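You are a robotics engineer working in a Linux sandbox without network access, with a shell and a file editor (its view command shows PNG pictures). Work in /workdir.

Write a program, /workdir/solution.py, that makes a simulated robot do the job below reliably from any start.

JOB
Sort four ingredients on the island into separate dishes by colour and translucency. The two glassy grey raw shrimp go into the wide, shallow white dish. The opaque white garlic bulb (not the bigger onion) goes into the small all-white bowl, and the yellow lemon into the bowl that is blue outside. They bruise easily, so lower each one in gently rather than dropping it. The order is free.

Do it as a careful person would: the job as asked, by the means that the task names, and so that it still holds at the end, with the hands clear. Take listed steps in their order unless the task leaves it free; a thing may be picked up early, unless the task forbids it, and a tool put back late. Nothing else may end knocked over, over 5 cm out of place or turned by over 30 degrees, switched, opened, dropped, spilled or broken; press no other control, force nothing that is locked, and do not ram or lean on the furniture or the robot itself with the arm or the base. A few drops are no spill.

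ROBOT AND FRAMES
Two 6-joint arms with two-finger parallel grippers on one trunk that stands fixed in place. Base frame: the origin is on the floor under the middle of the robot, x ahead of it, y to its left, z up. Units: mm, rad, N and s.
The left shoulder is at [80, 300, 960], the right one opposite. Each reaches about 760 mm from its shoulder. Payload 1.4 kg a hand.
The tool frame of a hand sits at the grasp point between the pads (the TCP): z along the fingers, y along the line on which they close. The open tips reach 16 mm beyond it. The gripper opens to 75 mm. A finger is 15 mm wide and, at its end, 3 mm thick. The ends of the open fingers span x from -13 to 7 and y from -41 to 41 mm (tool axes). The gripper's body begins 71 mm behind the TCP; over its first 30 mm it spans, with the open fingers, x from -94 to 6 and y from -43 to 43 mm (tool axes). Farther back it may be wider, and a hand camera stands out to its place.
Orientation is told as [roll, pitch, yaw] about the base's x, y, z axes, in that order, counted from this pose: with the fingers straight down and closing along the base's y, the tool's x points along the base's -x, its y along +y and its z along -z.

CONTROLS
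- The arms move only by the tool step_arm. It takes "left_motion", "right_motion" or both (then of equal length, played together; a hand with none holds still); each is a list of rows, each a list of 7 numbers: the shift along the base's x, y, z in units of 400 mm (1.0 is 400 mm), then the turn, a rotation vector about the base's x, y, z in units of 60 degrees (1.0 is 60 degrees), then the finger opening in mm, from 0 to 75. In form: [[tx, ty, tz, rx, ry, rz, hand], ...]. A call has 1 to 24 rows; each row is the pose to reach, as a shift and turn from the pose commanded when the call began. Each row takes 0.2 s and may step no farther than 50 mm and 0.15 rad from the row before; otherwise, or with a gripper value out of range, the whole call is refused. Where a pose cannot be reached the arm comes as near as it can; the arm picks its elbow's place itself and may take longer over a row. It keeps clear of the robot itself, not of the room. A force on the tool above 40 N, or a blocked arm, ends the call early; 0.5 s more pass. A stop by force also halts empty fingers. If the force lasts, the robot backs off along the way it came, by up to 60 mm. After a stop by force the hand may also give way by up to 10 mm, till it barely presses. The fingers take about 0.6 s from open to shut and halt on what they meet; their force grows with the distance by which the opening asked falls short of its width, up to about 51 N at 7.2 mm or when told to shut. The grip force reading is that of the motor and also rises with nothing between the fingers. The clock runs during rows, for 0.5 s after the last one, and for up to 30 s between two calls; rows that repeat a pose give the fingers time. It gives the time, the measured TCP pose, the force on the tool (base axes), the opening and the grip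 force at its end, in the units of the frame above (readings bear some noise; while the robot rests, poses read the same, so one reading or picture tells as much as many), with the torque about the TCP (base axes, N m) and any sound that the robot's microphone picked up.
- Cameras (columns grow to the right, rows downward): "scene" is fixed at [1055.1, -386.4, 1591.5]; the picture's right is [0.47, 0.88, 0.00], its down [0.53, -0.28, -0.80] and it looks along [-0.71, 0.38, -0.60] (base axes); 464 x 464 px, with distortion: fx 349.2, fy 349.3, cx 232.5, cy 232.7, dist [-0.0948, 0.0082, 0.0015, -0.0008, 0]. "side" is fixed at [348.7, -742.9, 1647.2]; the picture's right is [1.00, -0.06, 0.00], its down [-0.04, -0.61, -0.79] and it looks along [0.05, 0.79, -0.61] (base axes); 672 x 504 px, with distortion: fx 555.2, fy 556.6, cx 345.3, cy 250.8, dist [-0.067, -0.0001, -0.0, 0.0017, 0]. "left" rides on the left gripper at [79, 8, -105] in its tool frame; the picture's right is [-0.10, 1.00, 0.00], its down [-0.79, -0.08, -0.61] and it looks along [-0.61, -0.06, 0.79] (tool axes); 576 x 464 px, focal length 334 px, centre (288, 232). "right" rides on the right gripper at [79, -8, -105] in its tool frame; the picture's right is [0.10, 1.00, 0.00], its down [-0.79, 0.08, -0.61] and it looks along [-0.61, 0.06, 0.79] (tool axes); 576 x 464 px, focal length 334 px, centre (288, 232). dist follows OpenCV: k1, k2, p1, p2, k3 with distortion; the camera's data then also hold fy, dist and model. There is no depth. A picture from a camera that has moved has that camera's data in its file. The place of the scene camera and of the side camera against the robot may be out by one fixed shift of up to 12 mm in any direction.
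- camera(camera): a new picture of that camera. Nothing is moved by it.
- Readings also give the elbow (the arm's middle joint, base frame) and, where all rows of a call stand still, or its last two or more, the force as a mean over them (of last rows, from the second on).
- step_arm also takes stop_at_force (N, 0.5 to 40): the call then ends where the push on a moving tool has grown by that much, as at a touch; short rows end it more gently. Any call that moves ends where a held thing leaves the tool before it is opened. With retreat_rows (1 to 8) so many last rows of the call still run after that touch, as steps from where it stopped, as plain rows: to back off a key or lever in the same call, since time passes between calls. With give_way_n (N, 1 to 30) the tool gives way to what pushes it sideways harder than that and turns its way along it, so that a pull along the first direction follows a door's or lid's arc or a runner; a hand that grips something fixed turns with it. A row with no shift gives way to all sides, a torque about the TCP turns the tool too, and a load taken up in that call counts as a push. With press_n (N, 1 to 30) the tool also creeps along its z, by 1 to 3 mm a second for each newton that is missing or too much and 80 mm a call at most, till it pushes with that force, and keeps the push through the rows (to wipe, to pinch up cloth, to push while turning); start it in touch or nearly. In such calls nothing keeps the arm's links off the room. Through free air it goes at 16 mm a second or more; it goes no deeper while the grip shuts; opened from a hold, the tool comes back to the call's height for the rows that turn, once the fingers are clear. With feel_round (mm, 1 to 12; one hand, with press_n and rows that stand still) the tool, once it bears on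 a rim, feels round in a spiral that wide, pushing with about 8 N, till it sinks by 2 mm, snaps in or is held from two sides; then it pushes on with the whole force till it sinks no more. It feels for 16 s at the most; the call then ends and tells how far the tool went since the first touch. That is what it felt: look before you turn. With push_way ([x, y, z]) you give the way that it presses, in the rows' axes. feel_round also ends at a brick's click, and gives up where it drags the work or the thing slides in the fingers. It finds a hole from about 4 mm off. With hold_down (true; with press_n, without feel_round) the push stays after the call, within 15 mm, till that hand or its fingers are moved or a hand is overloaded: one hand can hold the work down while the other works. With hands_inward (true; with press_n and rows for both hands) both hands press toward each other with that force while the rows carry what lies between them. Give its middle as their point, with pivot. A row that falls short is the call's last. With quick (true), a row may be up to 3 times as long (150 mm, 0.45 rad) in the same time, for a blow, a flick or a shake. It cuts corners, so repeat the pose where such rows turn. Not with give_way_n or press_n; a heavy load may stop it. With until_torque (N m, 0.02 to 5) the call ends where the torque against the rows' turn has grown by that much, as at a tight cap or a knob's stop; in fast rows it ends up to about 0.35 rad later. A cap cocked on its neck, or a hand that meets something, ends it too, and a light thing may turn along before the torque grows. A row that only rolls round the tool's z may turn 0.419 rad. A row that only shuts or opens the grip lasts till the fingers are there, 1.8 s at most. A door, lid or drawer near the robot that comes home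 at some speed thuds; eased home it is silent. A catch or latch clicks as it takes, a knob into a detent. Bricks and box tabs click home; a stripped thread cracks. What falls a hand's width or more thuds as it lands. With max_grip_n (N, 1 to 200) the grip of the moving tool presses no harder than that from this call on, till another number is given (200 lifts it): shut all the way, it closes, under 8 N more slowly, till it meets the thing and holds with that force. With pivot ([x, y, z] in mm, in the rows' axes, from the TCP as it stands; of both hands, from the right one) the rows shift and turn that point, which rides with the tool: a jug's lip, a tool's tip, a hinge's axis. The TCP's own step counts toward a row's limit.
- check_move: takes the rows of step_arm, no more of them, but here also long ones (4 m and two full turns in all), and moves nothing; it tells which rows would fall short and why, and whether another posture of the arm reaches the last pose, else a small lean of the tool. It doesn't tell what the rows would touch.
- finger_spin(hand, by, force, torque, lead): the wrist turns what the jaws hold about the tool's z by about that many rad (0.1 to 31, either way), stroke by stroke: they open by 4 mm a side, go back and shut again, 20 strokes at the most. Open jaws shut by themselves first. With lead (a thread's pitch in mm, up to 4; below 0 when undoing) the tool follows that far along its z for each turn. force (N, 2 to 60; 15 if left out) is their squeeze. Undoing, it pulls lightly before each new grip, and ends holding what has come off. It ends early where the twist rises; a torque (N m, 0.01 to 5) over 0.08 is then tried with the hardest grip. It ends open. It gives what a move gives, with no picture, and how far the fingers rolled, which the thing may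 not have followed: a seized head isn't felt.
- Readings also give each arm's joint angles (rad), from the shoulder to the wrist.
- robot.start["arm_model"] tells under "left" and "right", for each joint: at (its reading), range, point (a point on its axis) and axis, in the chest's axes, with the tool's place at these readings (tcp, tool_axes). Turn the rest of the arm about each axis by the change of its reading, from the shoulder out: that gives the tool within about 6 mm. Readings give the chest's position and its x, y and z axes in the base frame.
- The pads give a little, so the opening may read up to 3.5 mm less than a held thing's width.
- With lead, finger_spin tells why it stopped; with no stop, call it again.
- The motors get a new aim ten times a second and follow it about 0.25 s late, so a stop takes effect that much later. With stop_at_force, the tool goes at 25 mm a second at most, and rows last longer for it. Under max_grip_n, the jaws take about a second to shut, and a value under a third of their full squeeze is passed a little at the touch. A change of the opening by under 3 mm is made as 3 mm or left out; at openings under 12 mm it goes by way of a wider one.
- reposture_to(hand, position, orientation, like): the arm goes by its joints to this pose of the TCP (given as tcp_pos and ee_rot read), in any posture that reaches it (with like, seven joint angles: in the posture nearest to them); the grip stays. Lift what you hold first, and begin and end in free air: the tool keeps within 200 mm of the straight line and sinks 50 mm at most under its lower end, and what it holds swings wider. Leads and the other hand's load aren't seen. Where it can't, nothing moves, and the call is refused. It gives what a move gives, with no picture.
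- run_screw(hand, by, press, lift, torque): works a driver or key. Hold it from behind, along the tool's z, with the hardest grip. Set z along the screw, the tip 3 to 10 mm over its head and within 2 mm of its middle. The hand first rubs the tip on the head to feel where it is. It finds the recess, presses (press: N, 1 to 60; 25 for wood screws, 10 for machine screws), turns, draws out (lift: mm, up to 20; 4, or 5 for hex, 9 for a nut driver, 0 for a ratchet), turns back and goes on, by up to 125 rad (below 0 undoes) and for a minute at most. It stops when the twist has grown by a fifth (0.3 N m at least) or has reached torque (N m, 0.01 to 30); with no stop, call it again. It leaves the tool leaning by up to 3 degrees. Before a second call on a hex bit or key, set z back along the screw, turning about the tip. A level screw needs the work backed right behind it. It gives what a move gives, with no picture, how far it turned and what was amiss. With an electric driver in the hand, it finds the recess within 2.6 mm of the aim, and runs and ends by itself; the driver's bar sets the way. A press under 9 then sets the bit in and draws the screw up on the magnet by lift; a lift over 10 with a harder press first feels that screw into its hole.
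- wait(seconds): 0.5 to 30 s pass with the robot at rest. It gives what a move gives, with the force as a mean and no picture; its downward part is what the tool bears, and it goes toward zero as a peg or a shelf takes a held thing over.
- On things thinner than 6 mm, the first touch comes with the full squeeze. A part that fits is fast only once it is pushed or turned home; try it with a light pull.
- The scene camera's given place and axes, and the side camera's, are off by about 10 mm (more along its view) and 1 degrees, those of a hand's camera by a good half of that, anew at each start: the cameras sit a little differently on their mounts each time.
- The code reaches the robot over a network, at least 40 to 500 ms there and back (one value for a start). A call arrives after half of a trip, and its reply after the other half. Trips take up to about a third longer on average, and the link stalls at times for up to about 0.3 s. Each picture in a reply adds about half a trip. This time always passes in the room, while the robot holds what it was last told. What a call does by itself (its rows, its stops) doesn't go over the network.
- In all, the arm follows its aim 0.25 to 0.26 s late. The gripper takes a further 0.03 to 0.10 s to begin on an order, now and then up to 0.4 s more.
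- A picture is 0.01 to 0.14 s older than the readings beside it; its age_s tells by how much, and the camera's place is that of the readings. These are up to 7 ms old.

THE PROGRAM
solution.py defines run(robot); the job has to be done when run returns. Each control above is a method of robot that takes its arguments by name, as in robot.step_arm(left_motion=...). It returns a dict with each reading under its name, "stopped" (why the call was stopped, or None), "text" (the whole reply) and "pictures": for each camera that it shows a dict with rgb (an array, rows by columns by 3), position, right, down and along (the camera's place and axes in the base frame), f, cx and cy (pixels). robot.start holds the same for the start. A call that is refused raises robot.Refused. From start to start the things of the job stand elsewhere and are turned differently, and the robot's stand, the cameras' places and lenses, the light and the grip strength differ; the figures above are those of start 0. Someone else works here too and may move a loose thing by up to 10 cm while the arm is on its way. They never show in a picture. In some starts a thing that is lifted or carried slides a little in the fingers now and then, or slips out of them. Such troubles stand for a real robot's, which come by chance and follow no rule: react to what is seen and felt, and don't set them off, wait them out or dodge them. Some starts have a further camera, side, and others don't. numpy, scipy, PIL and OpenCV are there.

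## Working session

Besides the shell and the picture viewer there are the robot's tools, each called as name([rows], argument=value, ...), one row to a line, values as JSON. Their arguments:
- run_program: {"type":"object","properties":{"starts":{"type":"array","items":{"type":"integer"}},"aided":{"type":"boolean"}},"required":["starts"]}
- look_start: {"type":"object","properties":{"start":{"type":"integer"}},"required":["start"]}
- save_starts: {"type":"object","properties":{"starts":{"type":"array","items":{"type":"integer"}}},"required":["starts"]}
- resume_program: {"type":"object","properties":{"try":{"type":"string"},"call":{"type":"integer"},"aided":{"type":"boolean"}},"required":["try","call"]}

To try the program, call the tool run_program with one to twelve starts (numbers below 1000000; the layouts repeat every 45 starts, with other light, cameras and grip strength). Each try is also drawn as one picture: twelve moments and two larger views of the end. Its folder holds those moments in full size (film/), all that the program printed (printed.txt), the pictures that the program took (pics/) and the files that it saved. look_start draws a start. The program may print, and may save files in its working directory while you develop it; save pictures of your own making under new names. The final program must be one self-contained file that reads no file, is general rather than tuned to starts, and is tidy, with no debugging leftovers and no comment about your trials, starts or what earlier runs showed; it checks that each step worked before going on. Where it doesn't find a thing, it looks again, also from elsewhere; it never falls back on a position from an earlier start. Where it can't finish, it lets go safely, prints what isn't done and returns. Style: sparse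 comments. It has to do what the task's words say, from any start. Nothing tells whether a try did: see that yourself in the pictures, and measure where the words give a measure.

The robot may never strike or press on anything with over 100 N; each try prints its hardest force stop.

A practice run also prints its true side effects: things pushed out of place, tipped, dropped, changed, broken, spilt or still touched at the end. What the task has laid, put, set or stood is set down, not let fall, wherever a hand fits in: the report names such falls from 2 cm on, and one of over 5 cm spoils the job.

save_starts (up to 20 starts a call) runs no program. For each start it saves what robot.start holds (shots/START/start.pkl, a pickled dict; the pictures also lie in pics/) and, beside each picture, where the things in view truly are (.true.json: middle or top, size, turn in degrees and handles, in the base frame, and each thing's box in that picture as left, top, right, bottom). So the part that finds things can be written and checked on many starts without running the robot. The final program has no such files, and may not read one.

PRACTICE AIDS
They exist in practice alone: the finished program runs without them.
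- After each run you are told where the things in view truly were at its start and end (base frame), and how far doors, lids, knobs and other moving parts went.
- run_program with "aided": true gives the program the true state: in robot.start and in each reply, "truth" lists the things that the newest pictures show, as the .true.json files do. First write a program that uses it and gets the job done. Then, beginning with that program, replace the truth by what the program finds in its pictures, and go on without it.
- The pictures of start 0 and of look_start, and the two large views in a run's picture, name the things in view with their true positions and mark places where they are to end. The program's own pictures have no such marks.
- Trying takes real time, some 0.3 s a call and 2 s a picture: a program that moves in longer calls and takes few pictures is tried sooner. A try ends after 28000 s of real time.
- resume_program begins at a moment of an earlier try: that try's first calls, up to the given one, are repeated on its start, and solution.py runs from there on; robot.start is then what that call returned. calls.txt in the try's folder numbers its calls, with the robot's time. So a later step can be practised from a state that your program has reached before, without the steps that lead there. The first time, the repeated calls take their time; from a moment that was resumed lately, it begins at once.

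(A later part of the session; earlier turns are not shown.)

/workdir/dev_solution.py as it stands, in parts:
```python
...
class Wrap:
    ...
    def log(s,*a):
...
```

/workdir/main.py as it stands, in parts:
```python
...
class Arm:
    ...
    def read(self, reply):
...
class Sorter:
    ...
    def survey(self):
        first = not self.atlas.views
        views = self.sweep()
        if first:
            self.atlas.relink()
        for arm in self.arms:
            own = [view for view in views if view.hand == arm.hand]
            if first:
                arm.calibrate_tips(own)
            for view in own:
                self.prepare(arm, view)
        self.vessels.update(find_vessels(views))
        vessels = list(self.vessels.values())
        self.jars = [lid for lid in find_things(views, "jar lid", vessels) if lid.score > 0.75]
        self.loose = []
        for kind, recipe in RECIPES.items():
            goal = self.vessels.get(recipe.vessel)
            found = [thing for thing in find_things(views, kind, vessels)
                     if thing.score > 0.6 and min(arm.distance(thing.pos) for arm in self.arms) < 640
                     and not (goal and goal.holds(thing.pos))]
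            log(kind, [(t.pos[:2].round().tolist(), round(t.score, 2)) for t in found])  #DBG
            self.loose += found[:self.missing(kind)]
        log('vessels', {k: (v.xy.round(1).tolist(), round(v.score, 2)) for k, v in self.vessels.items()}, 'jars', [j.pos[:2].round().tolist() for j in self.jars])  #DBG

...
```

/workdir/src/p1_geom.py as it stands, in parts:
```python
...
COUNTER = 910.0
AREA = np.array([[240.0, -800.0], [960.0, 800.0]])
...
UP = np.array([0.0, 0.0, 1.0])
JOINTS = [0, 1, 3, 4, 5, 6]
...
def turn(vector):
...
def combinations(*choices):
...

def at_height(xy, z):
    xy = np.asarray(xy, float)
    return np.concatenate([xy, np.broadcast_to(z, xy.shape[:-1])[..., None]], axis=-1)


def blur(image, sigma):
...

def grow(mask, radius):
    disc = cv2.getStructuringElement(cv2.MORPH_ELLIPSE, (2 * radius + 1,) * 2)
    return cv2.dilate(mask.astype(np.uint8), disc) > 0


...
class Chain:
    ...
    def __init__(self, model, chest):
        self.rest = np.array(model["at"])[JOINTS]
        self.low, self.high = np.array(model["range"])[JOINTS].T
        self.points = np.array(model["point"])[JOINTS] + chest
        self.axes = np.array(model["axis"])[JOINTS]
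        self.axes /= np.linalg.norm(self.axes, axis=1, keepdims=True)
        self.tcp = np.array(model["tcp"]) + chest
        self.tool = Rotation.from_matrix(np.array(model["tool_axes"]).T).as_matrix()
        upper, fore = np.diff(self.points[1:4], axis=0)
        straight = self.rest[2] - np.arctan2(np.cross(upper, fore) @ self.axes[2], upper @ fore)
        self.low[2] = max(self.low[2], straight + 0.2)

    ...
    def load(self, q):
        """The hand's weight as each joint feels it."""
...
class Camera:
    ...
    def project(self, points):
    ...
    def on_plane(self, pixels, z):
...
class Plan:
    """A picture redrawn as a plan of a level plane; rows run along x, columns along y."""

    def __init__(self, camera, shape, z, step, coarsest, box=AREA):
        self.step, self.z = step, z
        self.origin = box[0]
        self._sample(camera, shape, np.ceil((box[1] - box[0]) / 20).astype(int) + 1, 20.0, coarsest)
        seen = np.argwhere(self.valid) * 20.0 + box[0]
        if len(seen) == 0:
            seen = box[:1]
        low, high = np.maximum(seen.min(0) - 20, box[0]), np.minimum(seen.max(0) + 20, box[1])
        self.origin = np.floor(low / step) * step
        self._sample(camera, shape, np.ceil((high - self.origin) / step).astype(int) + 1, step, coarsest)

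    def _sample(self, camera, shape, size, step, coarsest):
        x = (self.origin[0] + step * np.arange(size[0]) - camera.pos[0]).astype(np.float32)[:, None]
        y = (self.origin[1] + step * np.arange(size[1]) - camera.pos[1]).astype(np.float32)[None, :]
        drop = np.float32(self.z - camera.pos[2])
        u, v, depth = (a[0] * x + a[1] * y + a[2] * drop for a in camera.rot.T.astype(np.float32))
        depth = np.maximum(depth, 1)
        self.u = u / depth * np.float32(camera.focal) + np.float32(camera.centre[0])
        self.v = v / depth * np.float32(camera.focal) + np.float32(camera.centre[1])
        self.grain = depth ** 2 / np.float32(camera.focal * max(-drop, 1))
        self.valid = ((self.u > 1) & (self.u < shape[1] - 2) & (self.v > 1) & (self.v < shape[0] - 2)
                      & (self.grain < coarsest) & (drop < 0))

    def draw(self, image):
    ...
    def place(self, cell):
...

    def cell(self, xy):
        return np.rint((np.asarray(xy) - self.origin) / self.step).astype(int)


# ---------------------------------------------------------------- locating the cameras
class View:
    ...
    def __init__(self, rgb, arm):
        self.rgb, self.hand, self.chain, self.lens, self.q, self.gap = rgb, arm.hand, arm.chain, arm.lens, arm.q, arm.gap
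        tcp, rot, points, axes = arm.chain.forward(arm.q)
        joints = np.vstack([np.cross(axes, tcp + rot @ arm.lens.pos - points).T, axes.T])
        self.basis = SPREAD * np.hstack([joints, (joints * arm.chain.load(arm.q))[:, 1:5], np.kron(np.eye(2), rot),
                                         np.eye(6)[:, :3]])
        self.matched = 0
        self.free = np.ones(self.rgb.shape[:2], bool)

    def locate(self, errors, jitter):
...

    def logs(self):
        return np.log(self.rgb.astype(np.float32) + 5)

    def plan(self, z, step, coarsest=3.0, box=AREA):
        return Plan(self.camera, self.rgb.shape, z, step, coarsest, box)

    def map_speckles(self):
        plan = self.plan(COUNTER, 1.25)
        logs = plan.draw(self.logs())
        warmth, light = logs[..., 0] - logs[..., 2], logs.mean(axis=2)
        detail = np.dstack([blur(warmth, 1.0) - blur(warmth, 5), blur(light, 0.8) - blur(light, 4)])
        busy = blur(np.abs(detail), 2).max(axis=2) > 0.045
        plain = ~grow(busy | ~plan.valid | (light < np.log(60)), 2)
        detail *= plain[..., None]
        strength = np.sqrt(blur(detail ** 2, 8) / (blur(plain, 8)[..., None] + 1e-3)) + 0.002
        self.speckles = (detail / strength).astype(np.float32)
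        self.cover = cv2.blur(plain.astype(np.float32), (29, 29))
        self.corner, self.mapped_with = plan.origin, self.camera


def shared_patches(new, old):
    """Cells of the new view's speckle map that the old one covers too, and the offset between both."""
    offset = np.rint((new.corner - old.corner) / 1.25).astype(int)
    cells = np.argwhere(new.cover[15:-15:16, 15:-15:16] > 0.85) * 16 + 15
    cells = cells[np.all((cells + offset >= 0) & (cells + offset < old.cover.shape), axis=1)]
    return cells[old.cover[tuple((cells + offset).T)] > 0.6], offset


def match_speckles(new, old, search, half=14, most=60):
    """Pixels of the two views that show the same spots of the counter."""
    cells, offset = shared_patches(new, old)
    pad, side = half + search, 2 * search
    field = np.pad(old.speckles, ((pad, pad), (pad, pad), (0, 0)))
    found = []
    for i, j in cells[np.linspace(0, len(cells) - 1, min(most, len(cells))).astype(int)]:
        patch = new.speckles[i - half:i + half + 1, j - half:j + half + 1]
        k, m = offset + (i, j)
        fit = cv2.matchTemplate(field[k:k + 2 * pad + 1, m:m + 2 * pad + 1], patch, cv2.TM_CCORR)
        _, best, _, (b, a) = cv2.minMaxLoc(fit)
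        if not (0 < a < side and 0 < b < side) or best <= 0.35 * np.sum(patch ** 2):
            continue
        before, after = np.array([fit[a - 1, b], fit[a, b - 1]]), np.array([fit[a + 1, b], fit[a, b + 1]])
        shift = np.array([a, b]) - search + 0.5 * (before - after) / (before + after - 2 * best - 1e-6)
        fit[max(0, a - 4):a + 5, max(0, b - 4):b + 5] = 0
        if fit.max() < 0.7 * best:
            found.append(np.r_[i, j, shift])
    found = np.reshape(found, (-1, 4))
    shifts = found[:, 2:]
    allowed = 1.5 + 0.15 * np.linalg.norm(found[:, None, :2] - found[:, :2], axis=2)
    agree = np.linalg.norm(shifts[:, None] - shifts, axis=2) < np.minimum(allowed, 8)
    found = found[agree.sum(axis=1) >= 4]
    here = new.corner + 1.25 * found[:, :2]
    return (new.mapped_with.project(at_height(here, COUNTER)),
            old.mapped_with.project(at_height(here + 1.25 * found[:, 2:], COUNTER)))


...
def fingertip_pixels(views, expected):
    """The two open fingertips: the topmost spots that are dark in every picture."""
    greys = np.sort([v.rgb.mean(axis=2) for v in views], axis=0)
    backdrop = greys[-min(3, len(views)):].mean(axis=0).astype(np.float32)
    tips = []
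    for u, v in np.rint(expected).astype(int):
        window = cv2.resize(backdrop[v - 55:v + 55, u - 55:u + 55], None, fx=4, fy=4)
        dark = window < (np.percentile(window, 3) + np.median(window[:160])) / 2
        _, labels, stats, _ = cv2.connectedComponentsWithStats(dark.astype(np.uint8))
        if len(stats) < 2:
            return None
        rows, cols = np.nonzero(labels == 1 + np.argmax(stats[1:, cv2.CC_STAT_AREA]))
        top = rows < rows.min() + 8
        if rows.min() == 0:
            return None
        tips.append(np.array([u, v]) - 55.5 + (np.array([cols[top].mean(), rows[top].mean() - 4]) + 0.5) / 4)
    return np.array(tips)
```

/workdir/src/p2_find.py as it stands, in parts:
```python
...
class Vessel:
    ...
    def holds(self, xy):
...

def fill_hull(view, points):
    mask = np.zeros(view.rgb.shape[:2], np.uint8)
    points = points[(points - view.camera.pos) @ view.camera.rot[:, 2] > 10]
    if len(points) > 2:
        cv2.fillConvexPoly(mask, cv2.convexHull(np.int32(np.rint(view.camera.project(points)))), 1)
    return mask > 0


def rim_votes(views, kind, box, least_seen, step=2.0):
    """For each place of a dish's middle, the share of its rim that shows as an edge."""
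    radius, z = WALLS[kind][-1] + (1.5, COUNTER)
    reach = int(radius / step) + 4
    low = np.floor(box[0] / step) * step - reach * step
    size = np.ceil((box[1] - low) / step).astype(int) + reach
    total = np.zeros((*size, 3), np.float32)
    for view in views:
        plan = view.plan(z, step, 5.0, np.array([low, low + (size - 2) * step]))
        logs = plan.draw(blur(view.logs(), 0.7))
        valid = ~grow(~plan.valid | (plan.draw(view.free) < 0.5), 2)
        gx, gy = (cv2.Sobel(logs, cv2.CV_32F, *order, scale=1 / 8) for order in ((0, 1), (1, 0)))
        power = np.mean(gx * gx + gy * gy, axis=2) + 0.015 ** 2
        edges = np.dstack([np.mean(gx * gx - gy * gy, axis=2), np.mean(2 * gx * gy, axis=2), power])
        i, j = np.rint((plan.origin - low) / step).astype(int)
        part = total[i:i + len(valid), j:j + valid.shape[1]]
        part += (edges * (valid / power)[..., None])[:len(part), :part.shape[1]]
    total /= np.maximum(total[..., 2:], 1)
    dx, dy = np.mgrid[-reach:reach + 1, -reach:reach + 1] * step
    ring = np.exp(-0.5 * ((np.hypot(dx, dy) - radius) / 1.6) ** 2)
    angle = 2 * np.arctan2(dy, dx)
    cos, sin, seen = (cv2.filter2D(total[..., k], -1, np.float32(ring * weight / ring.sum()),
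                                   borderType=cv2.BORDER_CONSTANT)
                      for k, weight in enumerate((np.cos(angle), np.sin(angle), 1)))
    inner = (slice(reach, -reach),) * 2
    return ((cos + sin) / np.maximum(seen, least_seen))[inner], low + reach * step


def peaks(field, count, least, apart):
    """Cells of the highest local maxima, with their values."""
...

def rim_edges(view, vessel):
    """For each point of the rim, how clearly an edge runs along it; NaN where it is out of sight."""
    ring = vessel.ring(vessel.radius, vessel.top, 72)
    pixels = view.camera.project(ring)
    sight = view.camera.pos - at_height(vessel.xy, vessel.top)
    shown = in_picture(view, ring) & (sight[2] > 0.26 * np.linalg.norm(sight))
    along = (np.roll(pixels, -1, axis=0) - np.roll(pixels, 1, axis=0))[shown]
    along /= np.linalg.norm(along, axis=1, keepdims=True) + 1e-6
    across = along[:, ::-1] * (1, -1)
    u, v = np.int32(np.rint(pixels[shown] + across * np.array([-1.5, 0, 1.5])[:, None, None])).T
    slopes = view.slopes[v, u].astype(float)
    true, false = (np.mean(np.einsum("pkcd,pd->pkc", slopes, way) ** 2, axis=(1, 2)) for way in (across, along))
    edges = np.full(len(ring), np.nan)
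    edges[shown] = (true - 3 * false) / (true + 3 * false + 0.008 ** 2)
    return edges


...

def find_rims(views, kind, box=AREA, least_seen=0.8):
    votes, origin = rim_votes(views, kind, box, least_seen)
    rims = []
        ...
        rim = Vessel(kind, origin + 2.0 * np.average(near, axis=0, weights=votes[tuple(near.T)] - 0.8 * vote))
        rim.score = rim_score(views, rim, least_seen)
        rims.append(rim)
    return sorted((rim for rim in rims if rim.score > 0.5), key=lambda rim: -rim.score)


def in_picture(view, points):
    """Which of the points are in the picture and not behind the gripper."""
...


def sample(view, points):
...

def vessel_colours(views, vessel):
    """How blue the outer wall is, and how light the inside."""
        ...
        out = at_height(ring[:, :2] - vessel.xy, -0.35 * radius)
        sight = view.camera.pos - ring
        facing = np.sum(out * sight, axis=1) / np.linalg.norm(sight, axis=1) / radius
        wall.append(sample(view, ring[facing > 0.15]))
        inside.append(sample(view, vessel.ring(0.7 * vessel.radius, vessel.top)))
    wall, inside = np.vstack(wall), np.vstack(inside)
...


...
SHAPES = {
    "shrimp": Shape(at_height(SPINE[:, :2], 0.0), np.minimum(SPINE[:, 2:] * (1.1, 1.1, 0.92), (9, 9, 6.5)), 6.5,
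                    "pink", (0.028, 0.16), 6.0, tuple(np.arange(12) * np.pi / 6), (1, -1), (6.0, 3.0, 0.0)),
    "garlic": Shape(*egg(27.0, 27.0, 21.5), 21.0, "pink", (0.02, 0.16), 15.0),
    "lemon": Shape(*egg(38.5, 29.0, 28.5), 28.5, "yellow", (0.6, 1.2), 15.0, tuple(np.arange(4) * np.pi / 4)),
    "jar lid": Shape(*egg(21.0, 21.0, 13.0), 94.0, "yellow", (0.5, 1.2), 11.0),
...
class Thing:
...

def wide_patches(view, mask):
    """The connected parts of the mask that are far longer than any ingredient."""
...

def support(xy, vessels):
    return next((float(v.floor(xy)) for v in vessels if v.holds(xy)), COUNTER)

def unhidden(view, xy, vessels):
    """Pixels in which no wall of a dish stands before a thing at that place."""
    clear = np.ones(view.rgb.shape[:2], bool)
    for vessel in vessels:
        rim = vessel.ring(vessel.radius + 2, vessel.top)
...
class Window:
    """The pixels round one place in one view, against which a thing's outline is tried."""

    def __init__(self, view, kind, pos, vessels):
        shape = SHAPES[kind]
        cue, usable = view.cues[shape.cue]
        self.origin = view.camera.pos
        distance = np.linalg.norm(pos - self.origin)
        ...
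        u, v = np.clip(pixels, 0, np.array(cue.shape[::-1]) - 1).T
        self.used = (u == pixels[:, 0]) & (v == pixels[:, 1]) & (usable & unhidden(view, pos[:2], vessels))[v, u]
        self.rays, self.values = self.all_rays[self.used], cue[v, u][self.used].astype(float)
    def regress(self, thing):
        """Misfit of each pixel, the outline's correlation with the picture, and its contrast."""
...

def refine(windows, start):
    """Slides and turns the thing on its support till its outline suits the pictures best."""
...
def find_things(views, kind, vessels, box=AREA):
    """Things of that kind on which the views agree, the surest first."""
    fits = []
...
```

View /workdir/view/a.png

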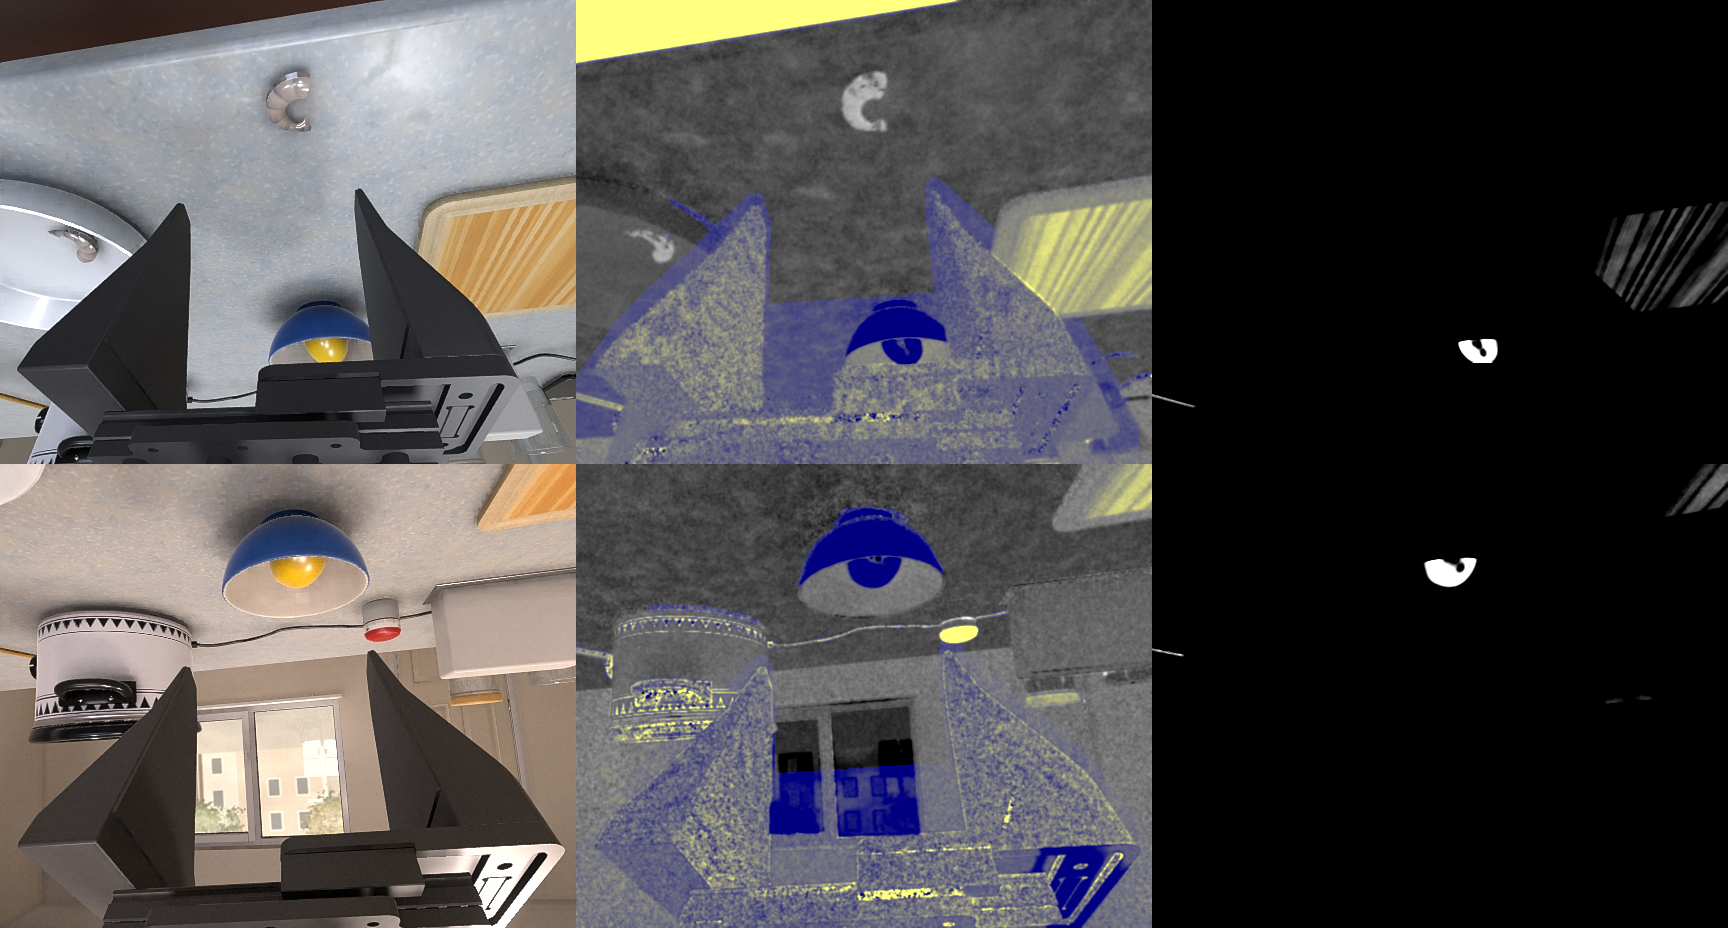

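```bash
cd /workdir && cp -r src src_v1 && python3 - <<'P'
def sub(s,a,b,n=1):
    assert s.count(a)>=1,a
    if n==1: assert s.count(a)==1,a
    return s.replace(a,b)
s=open('src/p1_geom.py').read()
s=sub(s,'self.low, self.high = np.array(model["range"])[JOINTS].T','self.low, self.high = (np.array(model["range"])[JOINTS] + (0.06, -0.06)).T')
s=sub(s,'''def grow(mask, radius):''','''def logs_of(rgb):
    return np.log(rgb.astype(np.float32) + 5)


def grow(mask, radius):''')
s=sub(s,'''    def __init__(self, camera, shape, z, step, coarsest, box=AREA):
        self.step, self.z = step, z
        self.origin = box[0]
''','''    def __init__(self, view, z, step, coarsest, box=AREA):
        camera, shape = view.camera, view.rgb.shape
        self.step, self.z, self.origin = step, z, box[0]
''')
s=sub(s,'''        self.grain = depth ** 2 / np.float32(camera.focal * max(-drop, 1))
''','''        grain = depth ** 2 / np.float32(camera.focal * max(-drop, 1))
''')
s=sub(s,'(self.grain < coarsest)','(grain < coarsest)')
s=sub(s,'''
    def cell(self, xy):
        return np.rint((np.asarray(xy) - self.origin) / self.step).astype(int)
''','')
s=sub(s,'''        self.free = np.ones(self.rgb.shape[:2], bool)
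''','')
s=sub(s,'''    def logs(self):
        return np.log(self.rgb.astype(np.float32) + 5)

    def plan(self, z, step, coarsest=3.0, box=AREA):
        return Plan(self.camera, self.rgb.shape, z, step, coarsest, box)

''','')
s=sub(s,'''        plan = self.plan(COUNTER, 1.25)
        logs = plan.draw(self.logs())''','''        plan = Plan(self, COUNTER, 1.25, 3.0)
        logs = plan.draw(logs_of(self.rgb))''')
s=sub(s,'''        self.speckles = (detail / strength).astype(np.float32)
        self.cover = cv2.blur(plain.astype(np.float32), (29, 29))
''','''        self.speckles = np.int8(np.clip(np.rint(20 * detail / strength), -127, 127))
        self.cover = cv2.blur(100 * np.uint8(plain), (29, 29))
''')
s=sub(s,'16] > 0.85) * 16','16] > 85) * 16'); s=sub(s,'.T)] > 0.6], offset','.T)] > 60], offset')
s=sub(s,'field = np.pad(old.speckles, (','field = np.pad(np.float32(old.speckles), (')
s=sub(s,'patch = new.speckles[i - half:i + half + 1, j - half:j + half + 1]','patch = np.float32(new.speckles[i - half:i + half + 1, j - half:j + half + 1])')
s=sub(s,'''    greys = np.sort([v.rgb.mean(axis=2) for v in views], axis=0)
    backdrop = greys[-min(3, len(views)):].mean(axis=0).astype(np.float32)''','''    greys = np.sort([v.rgb.mean(axis=2, dtype=np.float32) for v in views], axis=0)
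    backdrop = greys[-3:].mean(axis=0)''')
s=sub(s,'''        self.rgb, self.hand, self.chain, self.lens, self.q, self.gap = rgb, arm.hand, arm.chain, arm.lens, arm.q, arm.gap
''','''        self.rgb, self.q, self.gap = rgb, arm.q, arm.gap
        self.hand, self.chain, self.lens = arm.hand, arm.chain, arm.lens
''')
open('src/p1_geom.py','w').write(s)

s=open('src/p2_find.py').read()
a=s.index('def wide_patches'); b=s.index('def support(')
s=s[:a]+s[b:]
a=s.index('def fill_hull'); b=s.index('def rim_votes'); s=s[:a]+s[b:]
a=s.index('def in_picture'); b=s.index('def vessel_colours'); s=s[:a]+s[b:]
head='''# ---------------------------------------------------------------- reading a picture

def fill_hull(view, points):
    mask = np.zeros(view.rgb.shape[:2], np.uint8)
    points = points[(points - view.camera.pos) @ view.camera.rot[:, 2] > 10]
    if len(points) > 2:
        cv2.fillConvexPoly(mask, cv2.convexHull(np.int32(np.rint(view.camera.project(points)))), 1)
    return mask > 0


class Sight:
    """A located picture's edges and colours, the latter taken against the counter's."""

    def __init__(self, view, free):
        self.rgb, self.camera, self.free = view.rgb, view.camera, free
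        logs = blur(logs_of(self.rgb), 0.8)
        slopes = [cv2.Sobel(logs, cv2.CV_32F, *order, scale=100) for order in ((1, 0), (0, 1))]
        self.slopes = np.int8(np.clip(np.rint(np.stack(slopes, axis=-1)), -127, 127))
        self.white = self.counter_colour(logs)
        red, green, blue = np.moveaxis(logs - self.white, 2, 0)
        pink = red - green - 0.35 * (green - blue)
        yellow = (np.clip((green - blue - 0.45) / 0.4, 0, 1) * np.clip((0.42 - red + green) / 0.1, 0, 1)
                  * np.clip((red - green + 0.1) / 0.1, 0, 1) * (green > -1.1))
        self.cues = {"pink": np.float16(np.clip(pink, -0.06, 0.14)), "yellow": np.float16(yellow)}
        self.vivid = grow((np.ptp([red, green, blue], axis=0) > 0.4) | (green < -1.0), 2)
        self.clutter = grow(self.wide_patches(free & (blur(pink, 1.0) > 0.042)), 5)

    def counter_colour(self, logs):
        pixels = np.argwhere(self.free[::4, ::4]) * 4
        colours, spots = logs[tuple(pixels.T)], self.camera.on_plane(pixels[:, ::-1], COUNTER)
        counter = ((np.ptp(colours, axis=1) < 0.35) & (colours.min(axis=1) > np.log(70))
                   & (spots[:, 0] > 400) & (np.linalg.norm(spots[:, :2], axis=1) < 1000))
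        return np.median(colours[counter] if counter.sum() > 120 else colours, axis=0)

    def wide_patches(self, mask):
        """The connected parts of the mask that are far longer than any ingredient."""
        wide = np.zeros(mask.shape, np.uint8)
        for outline in cv2.findContours(np.uint8(mask), cv2.RETR_EXTERNAL, cv2.CHAIN_APPROX_SIMPLE)[0]:
            middle, radius = cv2.minEnclosingCircle(outline)
            if radius > 8:
                depth = (self.camera.on_plane(middle, COUNTER + 15) - self.camera.pos) @ self.camera.rot[:, 2]
                if 2 * radius * depth / self.camera.focal > 115:
                    cv2.drawContours(wide, [outline], 0, 1, cv2.FILLED)
        return mask & (wide > 0)

    def usable(self, cue, vessels):
        """Pixels in which that colour can be trusted."""
        if cue == "yellow":
            return self.free
        clutter = self.clutter.copy()
        for vessel in vessels:
            clutter &= ~fill_hull(self, vessel.ring(vessel.radius, vessel.top))
        return self.free & ~self.vivid & ~clutter

    def shows(self, points):
        """Which of the points are in the picture and not behind the gripper."""
        pixels = np.rint(self.camera.project(points)).astype(int)
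        size = np.array(self.free.shape[::-1])
        u, v = np.clip(pixels, 0, size - 1).T
        ahead = (points - self.camera.pos) @ self.camera.rot[:, 2] > 30
        return ahead & np.all((pixels > 3) & (pixels < size - 4), axis=1) & self.free[v, u]

    def colours_at(self, points):
        u, v = np.rint(self.camera.project(points[self.shows(points)])).astype(int).T
        return logs_of(self.rgb[v, u]) - self.white


'''
s=head+s
s=sub(s,'''        plan = view.plan(z, step, 5.0, np.array([low, low + (size - 2) * step]))
        logs = plan.draw(blur(view.logs(), 0.7))''','''        plan = Plan(view, z, step, 5.0, np.array([low, low + (size - 2) * step]))
        logs = plan.draw(blur(logs_of(view.rgb), 0.7))''')
a=s.index('def rim_edges'); b=s.index('def find_rims')
s=s[:a]+'''def rim_edges(view, ring):
    """For each point of the ring, how clearly an edge runs along it; NaN where it is out of sight."""
    pixels, shown = view.camera.project(ring), view.shows(ring)
    along = (np.roll(pixels, -1, axis=0) - np.roll(pixels, 1, axis=0))[shown]
    along /= np.linalg.norm(along, axis=1, keepdims=True) + 1e-6
    across = along[:, ::-1] * (1, -1)
    u, v = np.int32(np.rint(pixels[shown] + across * np.array([-1.5, 0, 1.5])[:, None, None])).T
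    slopes = view.slopes[v, u].astype(float)
    true, false = (np.mean(np.einsum("pkcd,pd->pkc", slopes, way) ** 2, axis=(1, 2)) for way in (across, along))
    edges = np.full(len(ring), np.nan)
    edges[shown] = (true - 3 * false) / (true + 3 * false + 40)
    return edges


def rim_score(views, ring, least_seen):
    edges = np.reshape([rim_edges(view, ring) for view in views], (-1, len(ring)))
    counts = np.sum(~np.isnan(edges), axis=0)
    total = np.sum(np.nansum(edges, axis=0) / np.maximum(counts, 1))
    return float(total / max(np.count_nonzero(counts), least_seen * len(ring)))


def rim_in_place(view, vessel):
    """Whether the picture shows the rim within a few millimetres of its known place."""
    ring = vessel.ring(vessel.radius, vessel.top, 72)
    shifts = np.stack(combinations(np.arange(-9, 10, 3), np.arange(-9, 10, 2), (-2, 0, 2)), axis=1)
    return max(rim_score([view], ring + shift, 0.35) for shift in shifts) > 0.57


'''+s[b:]
s=sub(s,'''        rim.score = rim_score(views, rim, least_seen)
''','''        steep = [view for view in views if elevation(view.camera.pos - at_height(rim.xy, rim.top)) > 0.26]
        rim.score = rim_score(steep, rim.ring(rim.radius, rim.top, 72), least_seen)
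''')
s=sub(s,'wall.append(sample(view, ring[facing > 0.15]))','wall.append(view.colours_at(ring[facing > 0.15]))')
s=sub(s,'inside.append(sample(view, vessel.ring(0.7 * vessel.radius, vessel.top)))','inside.append(view.colours_at(vessel.ring(0.7 * vessel.radius, vessel.top)))')
s=sub(s,'''        sight = view.camera.pos - ring
        facing = np.sum(out * sight, axis=1) / np.linalg.norm(sight, axis=1) / radius''','''        rays = view.camera.pos - ring
        facing = np.sum(out * rays, axis=1) / np.linalg.norm(rays, axis=1) / radius''')
s=sub(s,'''    def __init__(self, view, kind, pos, vessels):
        shape = SHAPES[kind]
        cue, usable = view.cues[shape.cue]
''','''    def __init__(self, view, kind, pos, usable):
        shape = SHAPES[kind]
        cue = view.cues[shape.cue]
''')
s=sub(s,'(usable & unhidden(view, pos[:2], vessels))[v, u]','usable[v, u]')
s=sub(s,'''def unhidden(view, xy, vessels):
    """Pixels in which no wall of a dish stands before a thing at that place."""
    clear = np.ones(view.rgb.shape[:2], bool)
''','''def unhidden(view, kind, xy, vessels):
    """Usable pixels in which no wall of a dish stands before a thing at that place."""
    clear = view.usable(SHAPES[kind].cue, vessels).copy()
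''')
a=s.index('def refine('); 
s=s[:a]+'''def refine(window, start):
    """Slides and turns the thing on its support till its outline suits the picture best."""
    def placed(x):
        return Thing(start.kind, start.pos + (x[0], x[1], 0), turn(UP * x[2] / 20) @ start.rot)

    best = least_squares(lambda x: np.r_[0.002 * x, window.regress(placed(x))[0]], np.zeros(3),
                         method="lm", x_scale=5.0, ftol=1e-3, max_nfev=60)
    return placed(best.x)


def fit_thing(view, kind, xy, vessels):
    shape = SHAPES[kind]
    pos = np.r_[xy, support(xy, vessels) + shape.rise]
    window = Window(view, kind, pos, unhidden(view, kind, xy, vessels))
    if window.used.mean() < 0.3:
        return None

    def correlation(thing):
        return window.regress(thing)[1]

    rots = [turn(UP * yaw) * (1, side, side) for yaw in shape.yaws for side in shape.sides]
    tries = sorted((Thing(kind, pos - rot @ shape.heart, rot) for rot in rots), key=correlation, reverse=True)
    fits = [refine(window, thing) for thing in tries[:1 + len(rots) // 12] if correlation(thing) > 0.3]
    return max(fits, key=correlation, default=None)


def likeness(view, thing, vessels):
    """How well the picture shows the thing there, from 0 to 1; None if the place is out of sight."""
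    local = (thing.pos - view.camera.pos) @ view.camera.rot
    if local[2] < 50 or np.abs(local[:2]).max() > local[2] or np.linalg.norm(local) > 620:
        return None
    window = Window(view, thing.kind, thing.pos, unhidden(view, thing.kind, thing.pos[:2], vessels))
    in_bowl = any(vessel.kind == "bowl" and vessel.holds(thing.pos) for vessel in vessels)
    if window.shown(thing) < (0.25 if in_bowl else 0.55):
        return None
    _, correlation, contrast = window.regress(thing)
    low, high = SHAPES[thing.kind].contrast
    return correlation * min(1, contrast / low) * (contrast < high)


def candidates(view, kind, vessels, box):
    """Places where the thing's colour stands out at about its size."""
    shape = SHAPES[kind]
    plan = Plan(view, COUNTER + shape.rise + 2, 2.5, 4.0, box)
    weight = np.float32(plan.valid & (plan.draw(view.usable(shape.cue, vessels)) > 0.9))
    values = plan.draw(view.cues[shape.cue]) * weight
    sigma = shape.blob / plan.step
    near, wide = blur(weight, sigma), blur(weight, 3 * sigma)
    response = (blur(values, sigma) / (near + 1e-3) - blur(values, 3 * sigma) / (wide + 1e-3)) * (near > 0.6)
    return [plan.place(cell) for cell, _ in peaks(np.float32(response), 5, 0.3 * shape.contrast[0], 6)]


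def find_things(views, kind, vessels, box=AREA):
    """Things of that kind on which the views agree, the surest first."""
    fits = []
    for view in views:
        for xy in candidates(view, kind, vessels, box):
            thing = fit_thing(view, kind, xy, vessels)
            if thing is not None:
                thing.score = likeness(view, thing, vessels) or 0.0
                fits.append(thing)
    distinct = []
    for thing in sorted(fits, key=lambda t: -t.score):
        if thing.score > 0.55 and all(np.linalg.norm(thing.pos - t.pos) > 20 for t in distinct):
            distinct.append(thing)
    for thing in distinct:
        scores = sorted((s for s in (likeness(view, thing, vessels) for view in views) if s is not None), reverse=True)
        scores = scores[:max(2, (2 * len(scores) + 2) // 3)]
        thing.score = sum(scores) / max(len(scores), min(2, len(views)))
    return sorted((thing for thing in distinct if thing.score > 0.6), key=lambda t: -t.score)


def measure_slide(view, load, way):
    """How far along that way the held thing is from where it was thought to be."""
    window = Window(view, load.kind, load.pos + 6 * way, view.free)
    slides = np.arange(-6.0, 24.0)
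    fits = [window.regress(Thing(load.kind, load.pos + slide * way, load.rot))[1] for slide in slides]
    return slides[np.argmax(fits)] if max(fits) > 0.45 else 0.0
'''
s=s.replace('(view, ','(sight, ').replace('(views, ','(sights, ').replace('view in views','sight in sights').replace('view.','sight.').replace('[view]','[sight]').replace('(views)','(sights)').replace('(view)','(sight)').replace('self, view, kind','self, sight, kind').replace('[view for','[sight for').replace('(view, z','(sight, z').replace('in one view,','in one picture,').replace('the views agree','the pictures agree')
s=sub(s,'''    def __init__(self, view, free):
        self.rgb, self.camera, self.free = sight.rgb, sight.camera, free''','''    def __init__(self, view, free):
        self.rgb, self.camera, self.free = view.rgb, view.camera, free''')
a=s.index('def fill_hull'); b=s.index('class Sight'); s=s[:a]+s[a:b].replace('sight','view')+s[b:]
open('src/p2_find.py','w').write(s)
s=open('src/p1_geom.py').read()
s=sub(s,'''def at_height(xy, z):''','''def elevation(vector):
    return np.arctan2(vector[2], np.linalg.norm(vector[:2]))


def at_height(xy, z):''')
open('src/p1_geom.py','w').write(s)
P
grep -n "view" src/p2_find.py
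```

```text
3:def fill_hull(view, points):
4:    mask = np.zeros(view.rgb.shape[:2], np.uint8)
5:    points = points[(points - view.camera.pos) @ view.camera.rot[:, 2] > 10]
7:        cv2.fillConvexPoly(mask, cv2.convexHull(np.int32(np.rint(view.camera.project(points)))), 1)
14:    def __init__(self, view, free):
15:        self.rgb, self.camera, self.free = view.rgb, view.camera, free
```

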